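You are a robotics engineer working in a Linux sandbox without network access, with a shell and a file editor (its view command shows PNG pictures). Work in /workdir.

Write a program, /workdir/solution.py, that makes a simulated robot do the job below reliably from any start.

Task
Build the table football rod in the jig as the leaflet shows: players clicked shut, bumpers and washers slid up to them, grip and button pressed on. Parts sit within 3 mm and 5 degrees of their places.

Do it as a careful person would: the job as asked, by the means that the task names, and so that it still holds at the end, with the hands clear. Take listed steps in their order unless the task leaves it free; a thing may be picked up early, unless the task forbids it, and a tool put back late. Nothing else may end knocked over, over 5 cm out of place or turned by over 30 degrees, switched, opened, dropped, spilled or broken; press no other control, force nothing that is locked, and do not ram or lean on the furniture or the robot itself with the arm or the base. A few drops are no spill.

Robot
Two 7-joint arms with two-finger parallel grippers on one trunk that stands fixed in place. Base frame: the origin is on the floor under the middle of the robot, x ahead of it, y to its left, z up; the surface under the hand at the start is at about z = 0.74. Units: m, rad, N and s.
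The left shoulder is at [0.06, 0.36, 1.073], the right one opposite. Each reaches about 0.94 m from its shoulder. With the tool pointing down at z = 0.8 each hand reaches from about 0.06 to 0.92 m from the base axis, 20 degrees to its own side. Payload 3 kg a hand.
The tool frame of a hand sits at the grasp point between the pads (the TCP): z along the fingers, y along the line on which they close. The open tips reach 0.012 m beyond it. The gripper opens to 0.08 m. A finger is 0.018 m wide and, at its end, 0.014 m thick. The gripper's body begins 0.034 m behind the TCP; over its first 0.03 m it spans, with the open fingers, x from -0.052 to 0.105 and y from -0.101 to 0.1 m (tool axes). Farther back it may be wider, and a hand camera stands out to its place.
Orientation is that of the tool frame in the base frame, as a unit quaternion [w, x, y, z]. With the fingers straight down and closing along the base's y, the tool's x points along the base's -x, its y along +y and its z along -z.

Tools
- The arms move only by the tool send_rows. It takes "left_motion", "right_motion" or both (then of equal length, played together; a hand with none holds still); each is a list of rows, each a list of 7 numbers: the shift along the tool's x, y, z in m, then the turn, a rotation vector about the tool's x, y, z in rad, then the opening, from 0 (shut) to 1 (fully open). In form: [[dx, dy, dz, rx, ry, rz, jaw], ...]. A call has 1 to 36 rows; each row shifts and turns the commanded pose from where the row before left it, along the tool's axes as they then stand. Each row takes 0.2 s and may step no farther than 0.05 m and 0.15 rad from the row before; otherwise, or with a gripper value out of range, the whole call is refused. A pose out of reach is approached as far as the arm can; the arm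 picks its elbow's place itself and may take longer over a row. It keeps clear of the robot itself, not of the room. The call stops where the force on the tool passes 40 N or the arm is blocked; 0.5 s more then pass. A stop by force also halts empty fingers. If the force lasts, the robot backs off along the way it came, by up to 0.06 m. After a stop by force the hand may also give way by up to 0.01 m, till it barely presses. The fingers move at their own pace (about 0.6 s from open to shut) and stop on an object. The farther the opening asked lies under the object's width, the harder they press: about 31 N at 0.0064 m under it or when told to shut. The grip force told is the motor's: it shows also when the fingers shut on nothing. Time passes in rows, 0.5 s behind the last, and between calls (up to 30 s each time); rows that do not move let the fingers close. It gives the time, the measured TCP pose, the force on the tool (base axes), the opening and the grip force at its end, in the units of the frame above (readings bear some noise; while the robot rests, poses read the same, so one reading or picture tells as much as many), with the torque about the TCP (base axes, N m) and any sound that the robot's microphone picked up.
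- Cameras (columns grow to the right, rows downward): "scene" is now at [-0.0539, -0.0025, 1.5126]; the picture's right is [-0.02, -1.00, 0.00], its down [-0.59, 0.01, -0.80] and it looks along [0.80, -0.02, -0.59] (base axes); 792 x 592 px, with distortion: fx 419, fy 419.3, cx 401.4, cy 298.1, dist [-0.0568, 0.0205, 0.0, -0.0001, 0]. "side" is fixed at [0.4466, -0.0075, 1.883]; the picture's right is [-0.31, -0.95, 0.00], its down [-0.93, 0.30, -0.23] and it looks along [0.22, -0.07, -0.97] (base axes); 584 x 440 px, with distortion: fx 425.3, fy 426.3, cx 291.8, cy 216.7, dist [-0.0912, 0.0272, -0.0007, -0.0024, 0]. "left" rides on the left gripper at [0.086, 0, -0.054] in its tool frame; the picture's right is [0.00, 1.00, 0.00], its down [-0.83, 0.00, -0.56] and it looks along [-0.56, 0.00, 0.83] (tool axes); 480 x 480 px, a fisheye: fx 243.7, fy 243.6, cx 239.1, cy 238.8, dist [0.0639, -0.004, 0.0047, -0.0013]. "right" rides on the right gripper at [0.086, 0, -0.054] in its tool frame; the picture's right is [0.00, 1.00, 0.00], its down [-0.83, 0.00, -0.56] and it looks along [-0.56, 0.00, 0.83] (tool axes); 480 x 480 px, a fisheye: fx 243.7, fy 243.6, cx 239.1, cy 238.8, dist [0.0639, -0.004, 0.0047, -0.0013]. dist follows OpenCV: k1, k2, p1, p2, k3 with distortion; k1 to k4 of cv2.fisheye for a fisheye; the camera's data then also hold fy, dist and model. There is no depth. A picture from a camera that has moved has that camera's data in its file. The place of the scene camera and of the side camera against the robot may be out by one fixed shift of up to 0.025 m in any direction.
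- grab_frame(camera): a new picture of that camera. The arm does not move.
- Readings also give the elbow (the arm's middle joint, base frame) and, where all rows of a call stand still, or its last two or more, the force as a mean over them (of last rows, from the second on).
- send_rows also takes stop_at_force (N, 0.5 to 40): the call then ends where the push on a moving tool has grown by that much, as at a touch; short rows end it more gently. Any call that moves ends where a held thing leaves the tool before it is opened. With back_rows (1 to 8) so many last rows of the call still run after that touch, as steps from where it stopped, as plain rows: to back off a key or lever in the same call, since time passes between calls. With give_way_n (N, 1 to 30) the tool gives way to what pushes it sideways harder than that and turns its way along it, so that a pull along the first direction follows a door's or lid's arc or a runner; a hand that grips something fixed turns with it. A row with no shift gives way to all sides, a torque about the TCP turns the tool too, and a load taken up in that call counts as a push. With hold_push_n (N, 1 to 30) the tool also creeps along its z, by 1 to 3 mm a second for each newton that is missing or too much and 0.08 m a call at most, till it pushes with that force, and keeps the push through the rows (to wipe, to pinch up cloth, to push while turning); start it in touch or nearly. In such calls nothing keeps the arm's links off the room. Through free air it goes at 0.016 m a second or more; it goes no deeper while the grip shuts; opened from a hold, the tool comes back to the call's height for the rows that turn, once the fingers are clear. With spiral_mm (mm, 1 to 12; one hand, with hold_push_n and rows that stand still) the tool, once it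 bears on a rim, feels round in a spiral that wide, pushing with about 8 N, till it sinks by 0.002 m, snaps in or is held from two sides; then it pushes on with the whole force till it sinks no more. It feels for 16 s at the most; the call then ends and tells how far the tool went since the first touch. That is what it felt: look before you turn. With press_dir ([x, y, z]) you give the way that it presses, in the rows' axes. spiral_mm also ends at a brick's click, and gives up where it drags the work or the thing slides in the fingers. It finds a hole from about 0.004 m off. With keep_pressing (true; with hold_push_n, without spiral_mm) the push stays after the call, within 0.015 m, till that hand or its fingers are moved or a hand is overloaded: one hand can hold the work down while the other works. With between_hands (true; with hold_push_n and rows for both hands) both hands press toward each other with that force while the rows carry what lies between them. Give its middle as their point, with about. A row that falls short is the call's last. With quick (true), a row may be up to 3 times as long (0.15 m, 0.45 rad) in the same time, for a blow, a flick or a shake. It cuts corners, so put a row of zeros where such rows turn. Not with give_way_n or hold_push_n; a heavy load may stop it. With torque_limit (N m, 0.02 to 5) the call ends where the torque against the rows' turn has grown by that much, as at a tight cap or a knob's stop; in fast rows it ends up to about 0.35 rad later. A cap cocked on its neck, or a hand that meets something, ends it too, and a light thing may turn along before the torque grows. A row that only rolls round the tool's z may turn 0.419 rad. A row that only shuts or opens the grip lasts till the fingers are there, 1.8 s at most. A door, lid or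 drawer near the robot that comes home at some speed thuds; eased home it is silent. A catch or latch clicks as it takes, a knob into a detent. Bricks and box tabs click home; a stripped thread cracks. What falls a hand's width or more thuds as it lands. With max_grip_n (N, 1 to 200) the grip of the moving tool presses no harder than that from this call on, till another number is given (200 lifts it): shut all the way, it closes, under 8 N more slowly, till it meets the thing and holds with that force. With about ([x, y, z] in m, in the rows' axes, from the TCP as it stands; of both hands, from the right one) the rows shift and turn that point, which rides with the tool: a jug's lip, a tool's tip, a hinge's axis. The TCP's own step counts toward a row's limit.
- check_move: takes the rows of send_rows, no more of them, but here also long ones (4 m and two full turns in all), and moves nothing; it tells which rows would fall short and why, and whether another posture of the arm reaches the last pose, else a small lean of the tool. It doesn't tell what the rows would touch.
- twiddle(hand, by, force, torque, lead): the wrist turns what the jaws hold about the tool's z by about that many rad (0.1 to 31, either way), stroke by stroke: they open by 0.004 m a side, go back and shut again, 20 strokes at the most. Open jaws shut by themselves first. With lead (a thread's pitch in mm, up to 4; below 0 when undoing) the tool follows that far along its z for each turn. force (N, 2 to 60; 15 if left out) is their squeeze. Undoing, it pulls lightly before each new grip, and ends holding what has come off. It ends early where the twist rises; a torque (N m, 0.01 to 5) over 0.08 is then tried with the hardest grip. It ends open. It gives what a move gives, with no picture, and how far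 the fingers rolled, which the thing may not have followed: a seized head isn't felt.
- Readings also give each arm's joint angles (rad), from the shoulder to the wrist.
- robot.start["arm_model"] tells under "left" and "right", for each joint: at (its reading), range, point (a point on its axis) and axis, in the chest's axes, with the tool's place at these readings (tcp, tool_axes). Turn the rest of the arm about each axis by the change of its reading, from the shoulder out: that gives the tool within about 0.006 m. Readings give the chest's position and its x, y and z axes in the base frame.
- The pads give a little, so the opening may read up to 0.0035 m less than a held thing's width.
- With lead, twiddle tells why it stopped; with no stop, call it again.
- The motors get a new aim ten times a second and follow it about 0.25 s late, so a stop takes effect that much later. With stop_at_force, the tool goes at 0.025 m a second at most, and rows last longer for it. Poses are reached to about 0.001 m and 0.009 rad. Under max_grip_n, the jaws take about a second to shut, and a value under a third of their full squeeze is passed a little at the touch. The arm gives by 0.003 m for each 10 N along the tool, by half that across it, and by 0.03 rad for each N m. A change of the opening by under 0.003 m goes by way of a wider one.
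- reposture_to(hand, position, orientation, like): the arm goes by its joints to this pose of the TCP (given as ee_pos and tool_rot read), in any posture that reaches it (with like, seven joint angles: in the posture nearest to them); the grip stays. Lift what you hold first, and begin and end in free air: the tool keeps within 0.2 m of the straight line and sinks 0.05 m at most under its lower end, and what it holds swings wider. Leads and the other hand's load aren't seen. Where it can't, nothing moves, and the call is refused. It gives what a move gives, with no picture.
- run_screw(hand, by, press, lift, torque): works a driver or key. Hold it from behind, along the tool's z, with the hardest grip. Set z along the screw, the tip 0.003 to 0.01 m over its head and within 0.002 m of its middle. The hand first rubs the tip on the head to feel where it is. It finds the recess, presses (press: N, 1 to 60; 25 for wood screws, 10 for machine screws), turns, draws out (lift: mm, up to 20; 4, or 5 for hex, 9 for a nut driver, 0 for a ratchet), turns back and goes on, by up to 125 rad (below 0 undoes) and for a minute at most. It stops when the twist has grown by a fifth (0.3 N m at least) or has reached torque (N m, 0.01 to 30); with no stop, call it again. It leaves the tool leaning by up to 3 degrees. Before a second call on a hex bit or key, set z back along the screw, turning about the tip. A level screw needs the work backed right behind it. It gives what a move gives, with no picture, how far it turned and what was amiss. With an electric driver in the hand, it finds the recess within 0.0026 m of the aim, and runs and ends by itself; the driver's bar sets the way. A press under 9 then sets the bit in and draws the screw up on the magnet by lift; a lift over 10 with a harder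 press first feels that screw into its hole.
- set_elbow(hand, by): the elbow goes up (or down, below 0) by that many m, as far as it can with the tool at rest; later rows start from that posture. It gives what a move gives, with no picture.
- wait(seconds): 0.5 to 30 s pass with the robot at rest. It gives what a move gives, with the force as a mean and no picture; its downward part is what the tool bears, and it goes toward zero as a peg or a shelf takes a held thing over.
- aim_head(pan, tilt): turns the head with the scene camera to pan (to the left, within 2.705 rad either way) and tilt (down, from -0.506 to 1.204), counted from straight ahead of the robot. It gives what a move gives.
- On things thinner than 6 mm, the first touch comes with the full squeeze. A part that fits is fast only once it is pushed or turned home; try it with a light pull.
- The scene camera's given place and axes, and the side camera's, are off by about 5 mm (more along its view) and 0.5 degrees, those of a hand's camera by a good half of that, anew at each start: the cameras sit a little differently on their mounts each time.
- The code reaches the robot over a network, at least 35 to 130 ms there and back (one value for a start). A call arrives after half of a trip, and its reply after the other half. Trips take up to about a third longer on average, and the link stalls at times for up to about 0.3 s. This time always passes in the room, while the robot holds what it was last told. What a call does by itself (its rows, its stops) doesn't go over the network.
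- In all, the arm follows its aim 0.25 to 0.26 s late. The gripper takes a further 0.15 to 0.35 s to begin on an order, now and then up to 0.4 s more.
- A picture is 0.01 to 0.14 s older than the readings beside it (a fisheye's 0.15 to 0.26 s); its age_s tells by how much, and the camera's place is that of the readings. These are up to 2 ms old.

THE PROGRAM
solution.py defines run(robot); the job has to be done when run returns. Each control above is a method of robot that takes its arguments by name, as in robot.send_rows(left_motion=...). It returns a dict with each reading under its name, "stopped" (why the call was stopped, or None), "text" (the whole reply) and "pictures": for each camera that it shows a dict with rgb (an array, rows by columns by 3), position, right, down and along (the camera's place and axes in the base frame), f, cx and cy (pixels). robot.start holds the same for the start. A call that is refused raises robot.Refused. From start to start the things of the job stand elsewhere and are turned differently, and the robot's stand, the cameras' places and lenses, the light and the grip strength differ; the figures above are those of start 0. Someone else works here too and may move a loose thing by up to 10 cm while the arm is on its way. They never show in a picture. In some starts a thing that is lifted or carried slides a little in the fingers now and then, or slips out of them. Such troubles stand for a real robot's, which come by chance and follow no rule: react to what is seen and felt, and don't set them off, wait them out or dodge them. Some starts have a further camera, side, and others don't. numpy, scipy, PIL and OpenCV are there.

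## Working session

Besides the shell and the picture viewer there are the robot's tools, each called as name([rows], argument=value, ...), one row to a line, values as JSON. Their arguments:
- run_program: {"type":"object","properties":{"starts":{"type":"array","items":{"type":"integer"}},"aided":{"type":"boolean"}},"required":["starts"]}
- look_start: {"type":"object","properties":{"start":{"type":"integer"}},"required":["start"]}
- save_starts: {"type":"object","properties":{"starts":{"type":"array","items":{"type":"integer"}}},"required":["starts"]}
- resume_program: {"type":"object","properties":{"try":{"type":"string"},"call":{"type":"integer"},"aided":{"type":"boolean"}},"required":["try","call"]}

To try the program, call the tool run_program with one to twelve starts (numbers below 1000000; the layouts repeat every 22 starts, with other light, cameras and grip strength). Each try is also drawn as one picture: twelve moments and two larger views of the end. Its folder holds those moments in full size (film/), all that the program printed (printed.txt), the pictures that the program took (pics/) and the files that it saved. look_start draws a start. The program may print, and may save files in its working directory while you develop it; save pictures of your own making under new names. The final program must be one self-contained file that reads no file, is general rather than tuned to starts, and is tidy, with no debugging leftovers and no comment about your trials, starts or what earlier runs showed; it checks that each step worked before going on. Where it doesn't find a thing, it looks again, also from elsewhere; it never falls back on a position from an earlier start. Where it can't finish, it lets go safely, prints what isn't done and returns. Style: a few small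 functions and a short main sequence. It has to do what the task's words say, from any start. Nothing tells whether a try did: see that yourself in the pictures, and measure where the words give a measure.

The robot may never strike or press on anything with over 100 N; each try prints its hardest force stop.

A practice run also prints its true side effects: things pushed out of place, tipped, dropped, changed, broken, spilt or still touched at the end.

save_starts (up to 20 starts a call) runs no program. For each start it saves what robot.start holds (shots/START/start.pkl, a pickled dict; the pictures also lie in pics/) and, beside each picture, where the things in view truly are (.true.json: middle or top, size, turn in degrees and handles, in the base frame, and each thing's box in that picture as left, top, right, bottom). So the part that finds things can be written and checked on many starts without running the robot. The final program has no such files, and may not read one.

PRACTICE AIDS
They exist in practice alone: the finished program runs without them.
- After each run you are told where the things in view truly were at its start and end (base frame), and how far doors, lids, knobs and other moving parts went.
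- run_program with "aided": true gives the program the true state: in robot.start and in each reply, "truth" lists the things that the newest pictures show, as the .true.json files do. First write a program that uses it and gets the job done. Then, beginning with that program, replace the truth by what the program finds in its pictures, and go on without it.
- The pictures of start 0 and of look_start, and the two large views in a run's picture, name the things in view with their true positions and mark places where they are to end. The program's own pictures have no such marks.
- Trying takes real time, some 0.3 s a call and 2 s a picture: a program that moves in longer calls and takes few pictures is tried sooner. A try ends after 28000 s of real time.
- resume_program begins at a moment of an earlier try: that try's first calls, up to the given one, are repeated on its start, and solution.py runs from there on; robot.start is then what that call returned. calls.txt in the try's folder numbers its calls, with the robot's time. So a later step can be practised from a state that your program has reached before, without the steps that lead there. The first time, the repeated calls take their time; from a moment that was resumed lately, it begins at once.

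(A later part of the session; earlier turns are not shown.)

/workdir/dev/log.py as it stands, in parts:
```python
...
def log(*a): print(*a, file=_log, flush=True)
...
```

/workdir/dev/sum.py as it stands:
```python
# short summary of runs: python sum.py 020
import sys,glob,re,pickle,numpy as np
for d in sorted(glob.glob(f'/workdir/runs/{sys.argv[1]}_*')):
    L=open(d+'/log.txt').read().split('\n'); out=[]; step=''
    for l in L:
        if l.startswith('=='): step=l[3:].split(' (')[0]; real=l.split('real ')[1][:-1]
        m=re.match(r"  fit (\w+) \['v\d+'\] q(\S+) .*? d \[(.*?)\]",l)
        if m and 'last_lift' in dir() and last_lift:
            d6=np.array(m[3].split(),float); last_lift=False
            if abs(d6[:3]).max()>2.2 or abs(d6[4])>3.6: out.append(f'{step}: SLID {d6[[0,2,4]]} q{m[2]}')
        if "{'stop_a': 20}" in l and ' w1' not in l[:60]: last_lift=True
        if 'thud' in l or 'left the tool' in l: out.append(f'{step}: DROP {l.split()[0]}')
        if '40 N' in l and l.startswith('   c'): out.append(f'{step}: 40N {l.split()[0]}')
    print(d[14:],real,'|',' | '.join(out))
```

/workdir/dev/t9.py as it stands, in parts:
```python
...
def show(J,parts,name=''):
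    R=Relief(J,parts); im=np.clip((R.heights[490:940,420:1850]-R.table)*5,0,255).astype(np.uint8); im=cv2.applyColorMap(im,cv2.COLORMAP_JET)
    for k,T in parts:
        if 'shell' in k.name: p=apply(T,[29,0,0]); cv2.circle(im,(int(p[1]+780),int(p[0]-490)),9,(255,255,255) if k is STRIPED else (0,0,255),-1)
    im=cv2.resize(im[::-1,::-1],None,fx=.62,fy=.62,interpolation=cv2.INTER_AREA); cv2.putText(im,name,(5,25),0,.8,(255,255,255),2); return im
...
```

run_program(starts=[0,9,14,3,4,5,6,8], aided=true)

```text
start 0: the program ran to its end; ended at 821 s after 482 calls; force stops 0; side effects: none; picture: runs/020_start0/film.png
truly, at the start (base frame, m): steel rod middle [0.905, -0.13, 0.777], turned 90.0 degrees; pegged player shell middle [0.641, 0.116, 0.749], turned -115.0 degrees; pegged player shell middle [0.776, 0.279, 0.749], turned 8.0 degrees; pegged player shell middle [0.672, 0.287, 0.749], turned 170.0 degrees; rubber bumper middle [0.639, 0.005, 0.763], turned 0.0 degrees; nylon washer middle [0.641, 0.056, 0.763], turned -180.0 degrees; rubber bumper middle [0.639, -0.265, 0.763], turned 0.0 degrees; nylon washer middle [0.642, -0.316, 0.763], turned -180.0 degrees; striped player shell middle [0.714, -0.464, 0.746], turned -2.0 degrees; striped player shell middle [0.624, -0.427, 0.746], turned -24.0 degrees; striped player shell middle [0.766, -0.668, 0.746], turned 107.0 degrees; wooden grip middle [0.641, -0.1, 0.762], turned 180.0 degrees; end button middle [0.641, -0.199, 0.761], turned 134.0 degrees
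truly, at the end (base frame, m): steel rod middle [0.81, -0.163, 0.793], turned 157.0 degrees; pegged player shell middle [0.787, -0.299, 0.789], turned -89.0 degrees; pegged player shell middle [0.787, 0.041, 0.789], turned -90.0 degrees; pegged player shell middle [0.787, -0.129, 0.789], turned -89.0 degrees; rubber bumper middle [0.81, 0.07, 0.792], turned 0.0 degrees; nylon washer middle [0.81, 0.085, 0.792], turned -180.0 degrees; rubber bumper middle [0.81, -0.329, 0.792], turned 0.0 degrees; nylon washer middle [0.81, -0.344, 0.792], turned -180.0 degrees; striped player shell middle [0.787, -0.299, 0.8], turned -89.0 degrees; striped player shell middle [0.787, -0.129, 0.8], turned -89.0 degrees; striped player shell middle [0.787, 0.041, 0.8], turned -90.0 degrees; wooden grip middle [0.81, -0.502, 0.793], turned 180.0 degrees; end button middle [0.809, -0.552, 0.793], turned 1.0 degrees; floor fan vanes middle [0.45, 0.764, 0.99], turned to 0.0 degrees (shut 0.0, open 180.0)
truly, parts that move: floor fan vanes turns from 0 (shut) to 180 (open) degrees: 0 at the start, 0 to 0 on the way, 0 at the end
left striped shell: the striped shell is not where it was
The rod is built.

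start 9: the program ran to its end; ended at 930 s after 550 calls; force stops 0; side effects: none; picture: runs/020_start9/film.png
truly, at the start (base frame, m): steel rod middle [0.905, 0.07, 0.777], turned 90.0 degrees; pegged player shell middle [0.642, 0.355, 0.749], turned 176.0 degrees; pegged player shell middle [0.756, 0.527, 0.749], turned -90.0 degrees; pegged player shell middle [0.786, 0.399, 0.749], turned -117.0 degrees; rubber bumper middle [0.639, 0.205, 0.763], turned 0.0 degrees; nylon washer middle [0.641, 0.256, 0.763], turned -180.0 degrees; rubber bumper middle [0.639, -0.065, 0.763], turned 0.0 degrees; nylon washer middle [0.641, -0.116, 0.763], turned -180.0 degrees; striped player shell middle [0.611, -0.205, 0.746], turned -100.0 degrees; striped player shell middle [0.806, -0.285, 0.746], turned -177.0 degrees; striped player shell middle [0.627, -0.379, 0.746], turned 158.0 degrees; wooden grip middle [0.641, 0.1, 0.762], turned 180.0 degrees; end button middle [0.641, 0.001, 0.761], turned 134.0 degrees
truly, at the end (base frame, m): steel rod middle [0.81, 0.036, 0.793], turned 31.0 degrees; pegged player shell middle [0.787, -0.099, 0.789], turned -89.0 degrees; pegged player shell middle [0.787, 0.24, 0.789], turned -90.0 degrees; pegged player shell middle [0.787, 0.071, 0.789], turned -89.0 degrees; rubber bumper middle [0.81, 0.269, 0.792], turned -180.0 degrees; nylon washer middle [0.81, 0.285, 0.792], turned 0.0 degrees; rubber bumper middle [0.81, -0.129, 0.792], turned 0.0 degrees; nylon washer middle [0.81, -0.144, 0.792], turned -180.0 degrees; striped player shell middle [0.787, -0.099, 0.8], turned -90.0 degrees; striped player shell middle [0.787, 0.071, 0.8], turned -89.0 degrees; striped player shell middle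 [0.787, 0.24, 0.8], turned -90.0 degrees; wooden grip middle [0.81, -0.302, 0.793], turned 180.0 degrees; end button middle [0.81, -0.352, 0.793], turned 180.0 degrees
rod: the pegs have not found the holes in the rod
button: the fingers did not close on the button
The rod is built.

start 14: the program ran to its end; ended at 938 s after 555 calls; force stops 1, the hardest at 40 N; side effects: none; picture: runs/020_start14/film.png
truly, at the start (base frame, m): steel rod middle [0.905, -0.18, 0.777], turned 90.0 degrees; pegged player shell middle [0.871, 0.162, 0.749], turned -65.0 degrees; pegged player shell middle [0.67, 0.215, 0.749], turned -101.0 degrees; pegged player shell middle [0.68, 0.113, 0.749], turned -81.0 degrees; rubber bumper middle [0.639, -0.045, 0.763], turned 0.0 degrees; nylon washer middle [0.641, 0.006, 0.763], turned -180.0 degrees; rubber bumper middle [0.639, -0.315, 0.763], turned 0.0 degrees; nylon washer middle [0.642, -0.366, 0.763], turned -180.0 degrees; striped player shell middle [0.682, -0.612, 0.746], turned -94.0 degrees; striped player shell middle [0.687, -0.49, 0.746], turned -137.0 degrees; striped player shell middle [0.832, -0.498, 0.746], turned -171.0 degrees; wooden grip middle [0.641, -0.15, 0.762], turned 180.0 degrees; end button middle [0.641, -0.249, 0.761], turned 134.0 degrees
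truly, at the end (base frame, m): steel rod middle [0.81, -0.214, 0.793], turned 171.0 degrees; pegged player shell middle [0.787, -0.01, 0.789], turned -90.0 degrees; pegged player shell middle [0.787, -0.179, 0.789], turned -89.0 degrees; pegged player shell middle [0.788, -0.349, 0.789], turned -89.0 degrees; rubber bumper middle [0.81, 0.02, 0.792], turned 0.0 degrees; nylon washer middle [0.81, 0.035, 0.792], turned 0.0 degrees; rubber bumper middle [0.811, -0.379, 0.792], turned 0.0 degrees; nylon washer middle [0.811, -0.394, 0.792], turned 180.0 degrees; striped player shell middle [0.787, -0.01, 0.8], turned -90.0 degrees; striped player shell middle [0.788, -0.349, 0.8], turned -89.0 degrees; striped player shell middle [0.787, -0.179, 0.8], turned -90.0 degrees; wooden grip middle [0.811, -0.552, 0.793], turned 179.0 degrees; end button middle [0.811, -0.602, 0.793], turned 1.0 degrees; floor fan vanes middle [0.45, 0.714, 0.99], turned to 0.0 degrees (shut 0.0, open 180.0)
truly, parts that move: floor fan vanes turns from 0 (shut) to 180 (open) degrees: 0 at the start, 0 to 0 on the way, 0 at the end
middle pegged shell: the pegged shell is not where it was
rod: the fingers met something on the way to the rod
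left bumper: stopped in row 4 (left hand): the force on the tool changed by as much as was asked; the commanded pose now lies on the row's line, as far along as the tool got
The rod is built.

start 3: the program ran to its end; ended at 853 s after 451 calls; force stops 0; side effects: none; picture: runs/020_start3/film.png
truly, at the start (base frame, m): steel rod middle [0.905, -0.13, 0.777], turned 90.0 degrees; pegged player shell middle [0.798, 0.188, 0.749], turned 44.0 degrees; pegged player shell middle [0.582, 0.144, 0.749], turned 172.0 degrees; pegged player shell middle [0.703, 0.351, 0.749], turned -69.0 degrees; rubber bumper middle [0.639, 0.005, 0.763], turned 0.0 degrees; nylon washer middle [0.641, 0.056, 0.763], turned -180.0 degrees; rubber bumper middle [0.639, -0.265, 0.763], turned 0.0 degrees; nylon washer middle [0.642, -0.316, 0.763], turned -180.0 degrees; striped player shell middle [0.811, -0.45, 0.746], turned -133.0 degrees; striped player shell middle [0.635, -0.422, 0.746], turned -62.0 degrees; striped player shell middle [0.664, -0.571, 0.746], turned -162.0 degrees; wooden grip middle [0.641, -0.1, 0.762], turned 180.0 degrees; end button middle [0.641, -0.199, 0.761], turned 134.0 degrees
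truly, at the end (base frame, m): steel rod middle [0.812, -0.154, 0.797], turned -132.0 degrees; pegged player shell middle [0.789, -0.121, 0.793], turned -87.0 degrees; pegged player shell middle [0.793, -0.29, 0.794], turned -89.0 degrees; pegged player shell middle [0.785, 0.05, 0.794], turned -88.0 degrees; rubber bumper middle [0.807, 0.081, 0.795], turned 0.0 degrees; nylon washer middle [0.806, 0.097, 0.795], turned -177.0 degrees; rubber bumper middle [0.816, -0.32, 0.797], turned 0.0 degrees; nylon washer middle [0.816, -0.336, 0.797], turned -177.0 degrees; striped player shell middle [0.78, -0.083, 0.792], turned -131.0 degrees; striped player shell middle [0.793, -0.29, 0.805], turned -89.0 degrees; striped player shell middle [0.786, 0.05, 0.804], turned -88.0 degrees; wooden grip middle [0.82, -0.492, 0.799], turned -126.0 degrees; end button middle [0.821, -0.542, 0.799], turned -12.0 degrees; floor fan vanes middle [0.45, 0.764, 0.99], turned to 0.0 degrees (shut 0.0, open 180.0)
truly, parts that move: floor fan vanes turns from 0 (shut) to 180 (open) degrees: 0 at the start, 0 to 0 on the way, 0 at the end
right pegged shell: the pegged shell is not where it was
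button: the button is not on the rod
button: there is no room to handle the button
button: there is no room to handle the button
button: there is no room to handle the button
button: there is no room to handle the button
button: there is no room to handle the button
Not done: button, last check of the left washer, last check of the right washer

start 4: the program ran to its end; ended at 1137 s after 626 calls; force stops 0; side effects: none; picture: runs/020_start4/film.png
truly, at the start (base frame, m): steel rod middle [0.905, -0.13, 0.777], turned 90.0 degrees; pegged player shell middle [0.625, 0.165, 0.749], turned -24.0 degrees; pegged player shell middle [0.75, 0.197, 0.749], turned -139.0 degrees; pegged player shell middle [0.717, 0.352, 0.749], turned 24.0 degrees; rubber bumper middle [0.639, 0.005, 0.763], turned 0.0 degrees; nylon washer middle [0.641, 0.056, 0.763], turned -180.0 degrees; rubber bumper middle [0.639, -0.265, 0.763], turned 0.0 degrees; nylon washer middle [0.641, -0.316, 0.763], turned -180.0 degrees; striped player shell middle [0.72, -0.406, 0.746], turned -89.0 degrees; striped player shell middle [0.581, -0.426, 0.746], turned 164.0 degrees; striped player shell middle [0.723, -0.616, 0.746], turned 28.0 degrees; wooden grip middle [0.641, -0.1, 0.762], turned 180.0 degrees; end button middle [0.641, -0.199, 0.761], turned 134.0 degrees
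truly, at the end (base frame, m): steel rod middle [0.817, -0.068, 0.79], turned -7.0 degrees; pegged player shell middle [0.792, -0.202, 0.781], turned -92.0 degrees; pegged player shell middle [0.797, -0.033, 0.779], turned -91.0 degrees; pegged player shell middle [0.803, 0.138, 0.772], turned -92.0 degrees; rubber bumper middle [0.823, 0.167, 0.784], turned -4.0 degrees; nylon washer middle [0.824, 0.183, 0.784], turned -162.0 degrees; rubber bumper middle [0.81, -0.292, 0.795], turned 178.0 degrees; nylon washer middle [0.809, -0.322, 0.794], turned -157.0 degrees; striped player shell middle [0.799, 0.138, 0.782], turned -92.0 degrees; striped player shell middle [0.789, -0.202, 0.791], turned -92.0 degrees; striped player shell middle [0.794, -0.033, 0.789], turned -92.0 degrees; wooden grip middle [0.807, -0.406, 0.797], turned -15.0 degrees; end button middle [0.727, -0.432, 0.75], turned 58.0 degrees; floor fan vanes middle [0.45, 0.763, 0.99], turned to 0.0 degrees (shut 0.0, open 180.0)
truly, parts that move: floor fan vanes turns from 0 (shut) to 180 (open) degrees: 0 at the start, 0 to 0 on the way, 0 at the end
left striped shell: the striped shell has slipped in the fingers
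left striped shell: the striped shell has slipped in the fingers
left striped shell: the striped shell has slipped in the fingers
left striped shell: the striped shell has slipped in the fingers
button: the button is not on the rod
button: the fingers met something on the way to the button
button: the button is not where it was
button: the fingers met something on the way to the button
button: the button is not where it was
button: the button is not where it was
Not done: button, last check of the left washer, last check of the right washer

start 5: the program ran to its end; ended at 982 s after 578 calls; force stops 1, the hardest at 40 N; side effects: none; picture: runs/020_start5/film.png
truly, at the start (base frame, m): steel rod middle [0.905, -0.13, 0.777], turned 90.0 degrees; pegged player shell middle [0.751, 0.304, 0.749], turned -146.0 degrees; pegged player shell middle [0.631, 0.144, 0.749], turned 146.0 degrees; pegged player shell middle [0.61, 0.331, 0.749], turned 22.0 degrees; rubber bumper middle [0.639, 0.005, 0.763], turned 0.0 degrees; nylon washer middle [0.641, 0.056, 0.763], turned -180.0 degrees; rubber bumper middle [0.639, -0.265, 0.763], turned 0.0 degrees; nylon washer middle [0.642, -0.316, 0.763], turned -180.0 degrees; striped player shell middle [0.641, -0.435, 0.747], turned -87.0 degrees; striped player shell middle [0.643, -0.578, 0.746], turned -140.0 degrees; striped player shell middle [0.791, -0.497, 0.746], turned -174.0 degrees; wooden grip middle [0.641, -0.1, 0.762], turned 180.0 degrees; end button middle [0.641, -0.199, 0.761], turned 134.0 degrees
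truly, at the end (base frame, m): steel rod middle [0.81, -0.163, 0.793], turned 1.0 degrees; pegged player shell middle [0.787, -0.129, 0.789], turned -89.0 degrees; pegged player shell middle [0.788, -0.299, 0.789], turned -89.0 degrees; pegged player shell middle [0.787, 0.041, 0.789], turned -89.0 degrees; rubber bumper middle [0.81, 0.073, 0.792], turned 0.0 degrees; nylon washer middle [0.809, 0.089, 0.792], turned -180.0 degrees; rubber bumper middle [0.811, -0.328, 0.792], turned 0.0 degrees; nylon washer middle [0.811, -0.344, 0.792], turned -180.0 degrees; striped player shell middle [0.787, -0.129, 0.8], turned -89.0 degrees; striped player shell middle [0.787, 0.041, 0.8], turned -89.0 degrees; striped player shell middle [0.788, -0.299, 0.8], turned -89.0 degrees; wooden grip middle [0.811, -0.501, 0.793], turned -180.0 degrees; end button middle [0.935, -0.62, 0.75], turned 77.0 degrees; floor fan vanes middle [0.45, 0.764, 0.99], turned to 0.0 degrees (shut 0.0, open 180.0)
truly, parts that move: floor fan vanes turns from 0 (shut) to 180 (open) degrees: 0 at the start, 0 to 0 on the way, 0 at the end
right striped shell: the striped shell has slipped in the fingers
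right striped shell: the striped shell has slipped in the fingers
right striped shell: the striped shell has slipped in the fingers
right striped shell: the striped shell has slipped in the fingers
right striped shell: the striped shell has slipped in the fingers
button: the button is not on the rod
button: there is no room to handle the button
button: there is no room to handle the button
button: there is no room to handle the button
button: there is no room to handle the button
button: there is no room to handle the button
Not done: button, last check of the left washer, last check of the right washer

start 6: the program ran to its end; ended at 808 s after 497 calls; force stops 0; side effects: none; picture: runs/020_start6/film.png
truly, at the start (base frame, m): steel rod middle [0.905, -0.13, 0.777], turned 90.0 degrees; pegged player shell middle [0.739, 0.328, 0.749], turned 108.0 degrees; pegged player shell middle [0.627, 0.193, 0.749], turned 45.0 degrees; pegged player shell middle [0.801, 0.185, 0.749], turned -166.0 degrees; rubber bumper middle [0.639, 0.005, 0.763], turned 0.0 degrees; nylon washer middle [0.641, 0.056, 0.763], turned -180.0 degrees; rubber bumper middle [0.639, -0.265, 0.763], turned 0.0 degrees; nylon washer middle [0.641, -0.316, 0.763], turned -180.0 degrees; striped player shell middle [0.659, -0.374, 0.746], turned -110.0 degrees; striped player shell middle [0.711, -0.457, 0.746], turned -94.0 degrees; striped player shell middle [0.759, -0.587, 0.746], turned 137.0 degrees; wooden grip middle [0.641, -0.1, 0.762], turned 180.0 degrees; end button middle [0.641, -0.199, 0.761], turned 134.0 degrees
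truly, at the end (base frame, m): steel rod middle [0.81, -0.163, 0.793], turned 1.0 degrees; pegged player shell middle [0.787, 0.041, 0.789], turned -89.0 degrees; pegged player shell middle [0.787, -0.299, 0.789], turned -89.0 degrees; pegged player shell middle [0.787, -0.129, 0.789], turned -89.0 degrees; rubber bumper middle [0.81, 0.071, 0.792], turned 0.0 degrees; nylon washer middle [0.81, 0.087, 0.792], turned 180.0 degrees; rubber bumper middle [0.81, -0.329, 0.792], turned 0.0 degrees; nylon washer middle [0.809, -0.344, 0.792], turned 180.0 degrees; striped player shell middle [0.787, -0.299, 0.8], turned -89.0 degrees; striped player shell middle [0.787, -0.129, 0.8], turned -89.0 degrees; striped player shell middle [0.787, 0.041, 0.8], turned -89.0 degrees; wooden grip middle [0.809, -0.501, 0.793], turned 180.0 degrees; end button middle [0.784, -0.443, 0.75], turned 86.0 degrees; floor fan vanes middle [0.45, 0.763, 0.99], turned to 0.0 degrees (shut 0.0, open 180.0)
truly, parts that move: floor fan vanes turns from 0 (shut) to 180 (open) degrees: 0 at the start, 0 to 0 on the way, 0 at the end
button: the fingers did not close on the button
button: the fingers did not close on the button
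button: the fingers did not close on the button
button: the button is not on the rod
button: there is no room to handle the button
button: there is no room to handle the button
Not done: button, last check of the left washer, last check of the right washer

start 8: the program ran to its end; ended at 863 s after 508 calls; force stops 0; side effects: none; picture: runs/020_start8/film.png
truly, at the start (base frame, m): steel rod middle [0.905, -0.13, 0.777], turned 90.0 degrees; pegged player shell middle [0.719, 0.145, 0.749], turned 124.0 degrees; pegged player shell middle [0.832, 0.256, 0.749], turned 179.0 degrees; pegged player shell middle [0.64, 0.356, 0.749], turned 103.0 degrees; rubber bumper middle [0.639, 0.005, 0.763], turned 0.0 degrees; nylon washer middle [0.641, 0.056, 0.763], turned -180.0 degrees; rubber bumper middle [0.639, -0.265, 0.763], turned 0.0 degrees; nylon washer middle [0.641, -0.316, 0.763], turned -180.0 degrees; striped player shell middle [0.65, -0.432, 0.746], turned 74.0 degrees; striped player shell middle [0.832, -0.436, 0.746], turned -82.0 degrees; striped player shell middle [0.629, -0.549, 0.746], turned -150.0 degrees; wooden grip middle [0.641, -0.1, 0.762], turned 180.0 degrees; end button middle [0.641, -0.199, 0.761], turned 134.0 degrees
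truly, at the end (base frame, m): steel rod middle [0.81, -0.163, 0.793], turned 0.0 degrees; pegged player shell middle [0.787, -0.129, 0.789], turned -89.0 degrees; pegged player shell middle [0.788, 0.041, 0.789], turned -89.0 degrees; pegged player shell middle [0.787, -0.299, 0.789], turned -89.0 degrees; rubber bumper middle [0.81, 0.071, 0.792], turned 0.0 degrees; nylon washer middle [0.81, 0.086, 0.792], turned 180.0 degrees; rubber bumper middle [0.809, -0.329, 0.792], turned 0.0 degrees; nylon washer middle [0.809, -0.345, 0.792], turned 180.0 degrees; striped player shell middle [0.787, -0.299, 0.8], turned -89.0 degrees; striped player shell middle [0.787, -0.129, 0.801], turned -90.0 degrees; striped player shell middle [0.788, 0.041, 0.8], turned -89.0 degrees; wooden grip middle [0.809, -0.501, 0.793], turned 179.0 degrees; end button middle [0.691, -0.397, 0.75], turned -19.0 degrees; floor fan vanes middle [0.45, 0.763, 0.99], turned to 0.0 degrees (shut 0.0, open 180.0)
truly, parts that move: floor fan vanes turns from 0 (shut) to 180 (open) degrees: 0 at the start, 0 to 0 on the way, 0 at the end
button: the button is not on the rod
button: the button is not where it was
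button: the button is not where it was
button: the button is not where it was
button: the button is not where it was
button: the button is not where it was
Not done: button, last check of the left washer, last check of the right washer
```

```bash
cd /workdir
cat > dev/show.sh <<'EOF'
#!/bin/sh
# show.sh run "step" nlines
sed -n "/== $2/,\$p" /workdir/runs/$1/log.txt | grep -v "search.* \([0-9]\) / \1" | sed "s/stopped in row [0-9]* (\w* hand): //; s/; the commanded.*goal//; s/the commanded pose is now the measured one//; s/ tilt 90//; s/it sank and bears again, or is held from two sides/SANK/; s/'//g; s/  */ /g; s/\[ /[/g" | cut -c1-${4:-170} | head -${3:-20}
EOF
python dev/sum.py 020; for s in 3 5 8; do sh dev/show.sh 020_start$s button 16 230; done
```

```text
020_start0 1337s | left washer: SLID [ 1.1 -3.1  3.7] q0.53 | button: SLID [ 2.2 -3.1  0.9] q0.57
020_start14 1520s | right washer: 40N c413 | button: SLID [ 0.1 -2.5  0.3] q0.59
020_start3 1202s | 
020_start4 1409s | left striped shell: SLID [ 8.8 -0.2  3.7] q0.41 | right washer: SLID [-1.8  4.4  3.3] q0.47 | left washer: SLID [0.2 3.6 2.6] q0.39 | button: SLID [-2.6  2.  -0. ] q0.64
020_start5 1408s | right washer: 40N c412 | right washer: SLID [ 0.3 -2.4  5.1] q0.43
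020_start6 1024s | right washer: SLID [-0.7 -1.8  4.1] q0.64
020_start8 1156s | 
020_start9 1537s | button: SLID [ 1.6 -2.9 -0. ] q0.52
== button (call 357, real 1202s)
 fit button [v086] q0.77 [640.7 -200.6 758.9] d [0.1 2.9 -2.3 0.1 0. -1.2] err [-0.3 2.4 -2.1] tilt 94
 fit button [v086, v087] q0.70 [640.9 -201.2 760.1] d [0.2 -0.7 1.3 0.1 0. 1.6] err [-0.2 1.8 -0.9] tilt 94
 hop right last cost 0.2 open 46 [641. -205. 767. 0. 0. -0. 91.] -> [810. -560. 800. 0. -5. 0. 90.]
 c364 t671 r [641.5 -203.4 767.3] w45.7 F [-0.1 -0.3 0.2] {stop_a: 6} 
 c369 t678 r [640.9 -204.5 791.4] w25.1 F [-0.4 -0.2 -0.2] {stop_a: 20} 
 fit button [v088] q0.61 [809.6 -573.5 793. ] d [0.8 0.1 -1.7 -0. -0.4 0.1] err [-0.4 0.5 1. ] tilt 94
 c375 t687 r [810.7 -564.2 799.6] w25.1 F [-0.4 0.3 -0.1] {stop_a: 5} STOP 
 c376 t705 r [813.1 -557. 804.2] w25.1 F [-1.2 -8.3 -1. ] {hold_p: 10, spiral: 5} 
 c377 t706 r [813.1 -556.8 804.4] w25.1 F [-1.2 -12. -0.8] {stop_a: 5} 
 c378 t722 r [813.6 -553.3 809.7] w25.1 F [1. -8.2 0.2] {hold_p: 10, spiral: 5} 
 c379 t723 r [813.6 -553.6 809.7] w25.1 F [0.3 -6.4 -0.4] {stop_a: 5} 
 c380 t740 r [811.1 -553.6 805.5] w25.1 F [0.6 -7.8 -1.2] {hold_p: 10, spiral: 5} 
 c381 t741 r [810.5 -554.7 804.5] w25.1 F [0.7 -2.1 -1.1] {stop_a: 5} STOP 
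 c382 t758 r [810.7 -553.3 798.3] w25.1 F [0.9 -8.3 0.5] {hold_p: 10, spiral: 5} 
 got 21.8 of 16.0
== button (call 494, real 1408s)
 fit button [v119] q0.77 [641.6 -200.8 758.7] d [-0.6 2.5 -1.6 0.1 -0. -0.4] err [0.6 2.2 -2.3] tilt 94
 fit button [v119, v120] q0.72 [641.2 -201.4 760.2] d [-0.4 -0.6 1.5 0.1 -0. -0.6] err [0.3 1.6 -0.8] tilt 94
 hop right last cost 0.2 open 46 [641. -205. 767. 0. -0. 0. 89.] -> [810. -560. 800. -0. -5. 0. 90.]
 c501 t872 r [641.3 -205. 766.5] w46.2 F [-0.1 0.3 0.2] {stop_a: 6} 
 c503 t876 r [641.2 -204.9 791.8] w25.5 F [-0.2 -0.4 -0.8] {stop_a: 20} 
 fit button [v121] q0.61 [810.2 -574.4 796.1] d [0.8 -0.2 -1.7 0. 0. -0.3] err [0.2 0.6 0.1] tilt 94
 c507 t884 r [810. -557.8 798.7] w25.5 F [-0.1 -1.8 -0.3] {stop_a: 5} STOP 
 c508 t886 r [810.5 -557.8 799.1] w25.4 F [0.9 -1.6 -0.8] {hold_p: 10, spiral: 5} SANK; 
 c509 t887 r [810.2 -558. 799.2] w25.4 F [-0.5 -1.9 -0.8] {stop_a: 5} STOP 
 c510 t890 r [810.5 -558. 798.7] w25.4 F [0.2 -3.2 0.8] {hold_p: 10, spiral: 5} SANK; 
 c511 t892 r [810.3 -557.6 798.8] w25.4 F [-0.2 -1.9 0.2] {stop_a: 5} STOP 
 c512 t894 r [811.8 -557.6 798.5] w25.4 F [-2.2 -2.4 0.8] {hold_p: 10, spiral: 5} SANK; 
 got 17.6 of 16.0
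 c517 t903 r [810.1 -579.1 796.9] w9.1 F [-0.5 0.3 -0.6] {stop_a: 5} 
 c518 t905 r [810.5 -562.6 796.4] w9.1 F [0.8 0.1 0.4] {stop_a: 20} 
== button (call 405, real 1156s)
 fit button [v087] q0.80 [641. -201.3 759.6] d [-0.7 1.6 -1.3 0.1 -0. -2.3] err [0.1 1.7 -1.4] tilt 94
 fit button [v087, v088] q0.78 [641. -201.6 760.1] d [0. -0.3 0.4 0.1 -0. 0.2] err [0.1 1.4 -0.9] tilt 94
 hop right last cost 0.2 open 46 [641. -205. 767. 0. -0. 0. 89.] -> [810. -560. 800. -0. -5. 0. 90.]
 c414 t702 r [640.2 -205.2 764.8] w45.7 F [0.7 -1.3 0. ] {stop_a: 6} 
 c419 t709 r [640.8 -205.8 792. ] w25.3 F [-0.3 -0.4 0. ] {stop_a: 20} 
 fit button [v089] q0.55 [809. -571.5 794.1] d [1.3 0.1 -2.1 0. 0.1 0.2] err [0. 0.5 0.1] tilt 94
 c425 t719 r [810.1 -558.4 798.1] w25.3 F [-0.5 -1. -2. ] {stop_a: 5} STOP 
 c426 t730 r [806.2 -558.2 798.1] w25.2 F [3.2 -2.3 -1.8] {hold_p: 10, spiral: 5} SANK; 
 c427 t731 r [806.5 -558.2 797.6] w25.2 F [1.9 -1.8 -1.5] {stop_a: 5} STOP 
 c428 t733 r [807.1 -558.3 798. ] w25.2 F [0.2 -1.8 -0.2] {hold_p: 10, spiral: 5} SANK; 
 c429 t734 r [807.3 -558.2 798. ] w25.2 F [-0.3 -1.2 -0.1] {stop_a: 5} STOP snap
 got 17.0 of 16.0
 c430 t736 r [807.3 -558.2 798. ] w46.2 F [-0.2 0.2 0.4] {} pop
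 fit button [v090, v091] q0.47 [809. -545.1 793.3] d [-1.4 11.8 0.1 0. 0. 0.3] err [117.9 -144.1 43.3] tilt 40
 c438 t745 r [810. -596.4 796.3] w10.3 F [1. 0.1 0. ] {stop_a: 5} 
```

```bash
cd /workdir && wc -l src/*.py
```

```text
  192 src/a_motion.py
  229 src/b_vision.py
  116 src/c_search.py
  152 src/d_plan.py
  123 src/e_bench.py
  346 src/f_job.py
 1158 total
```

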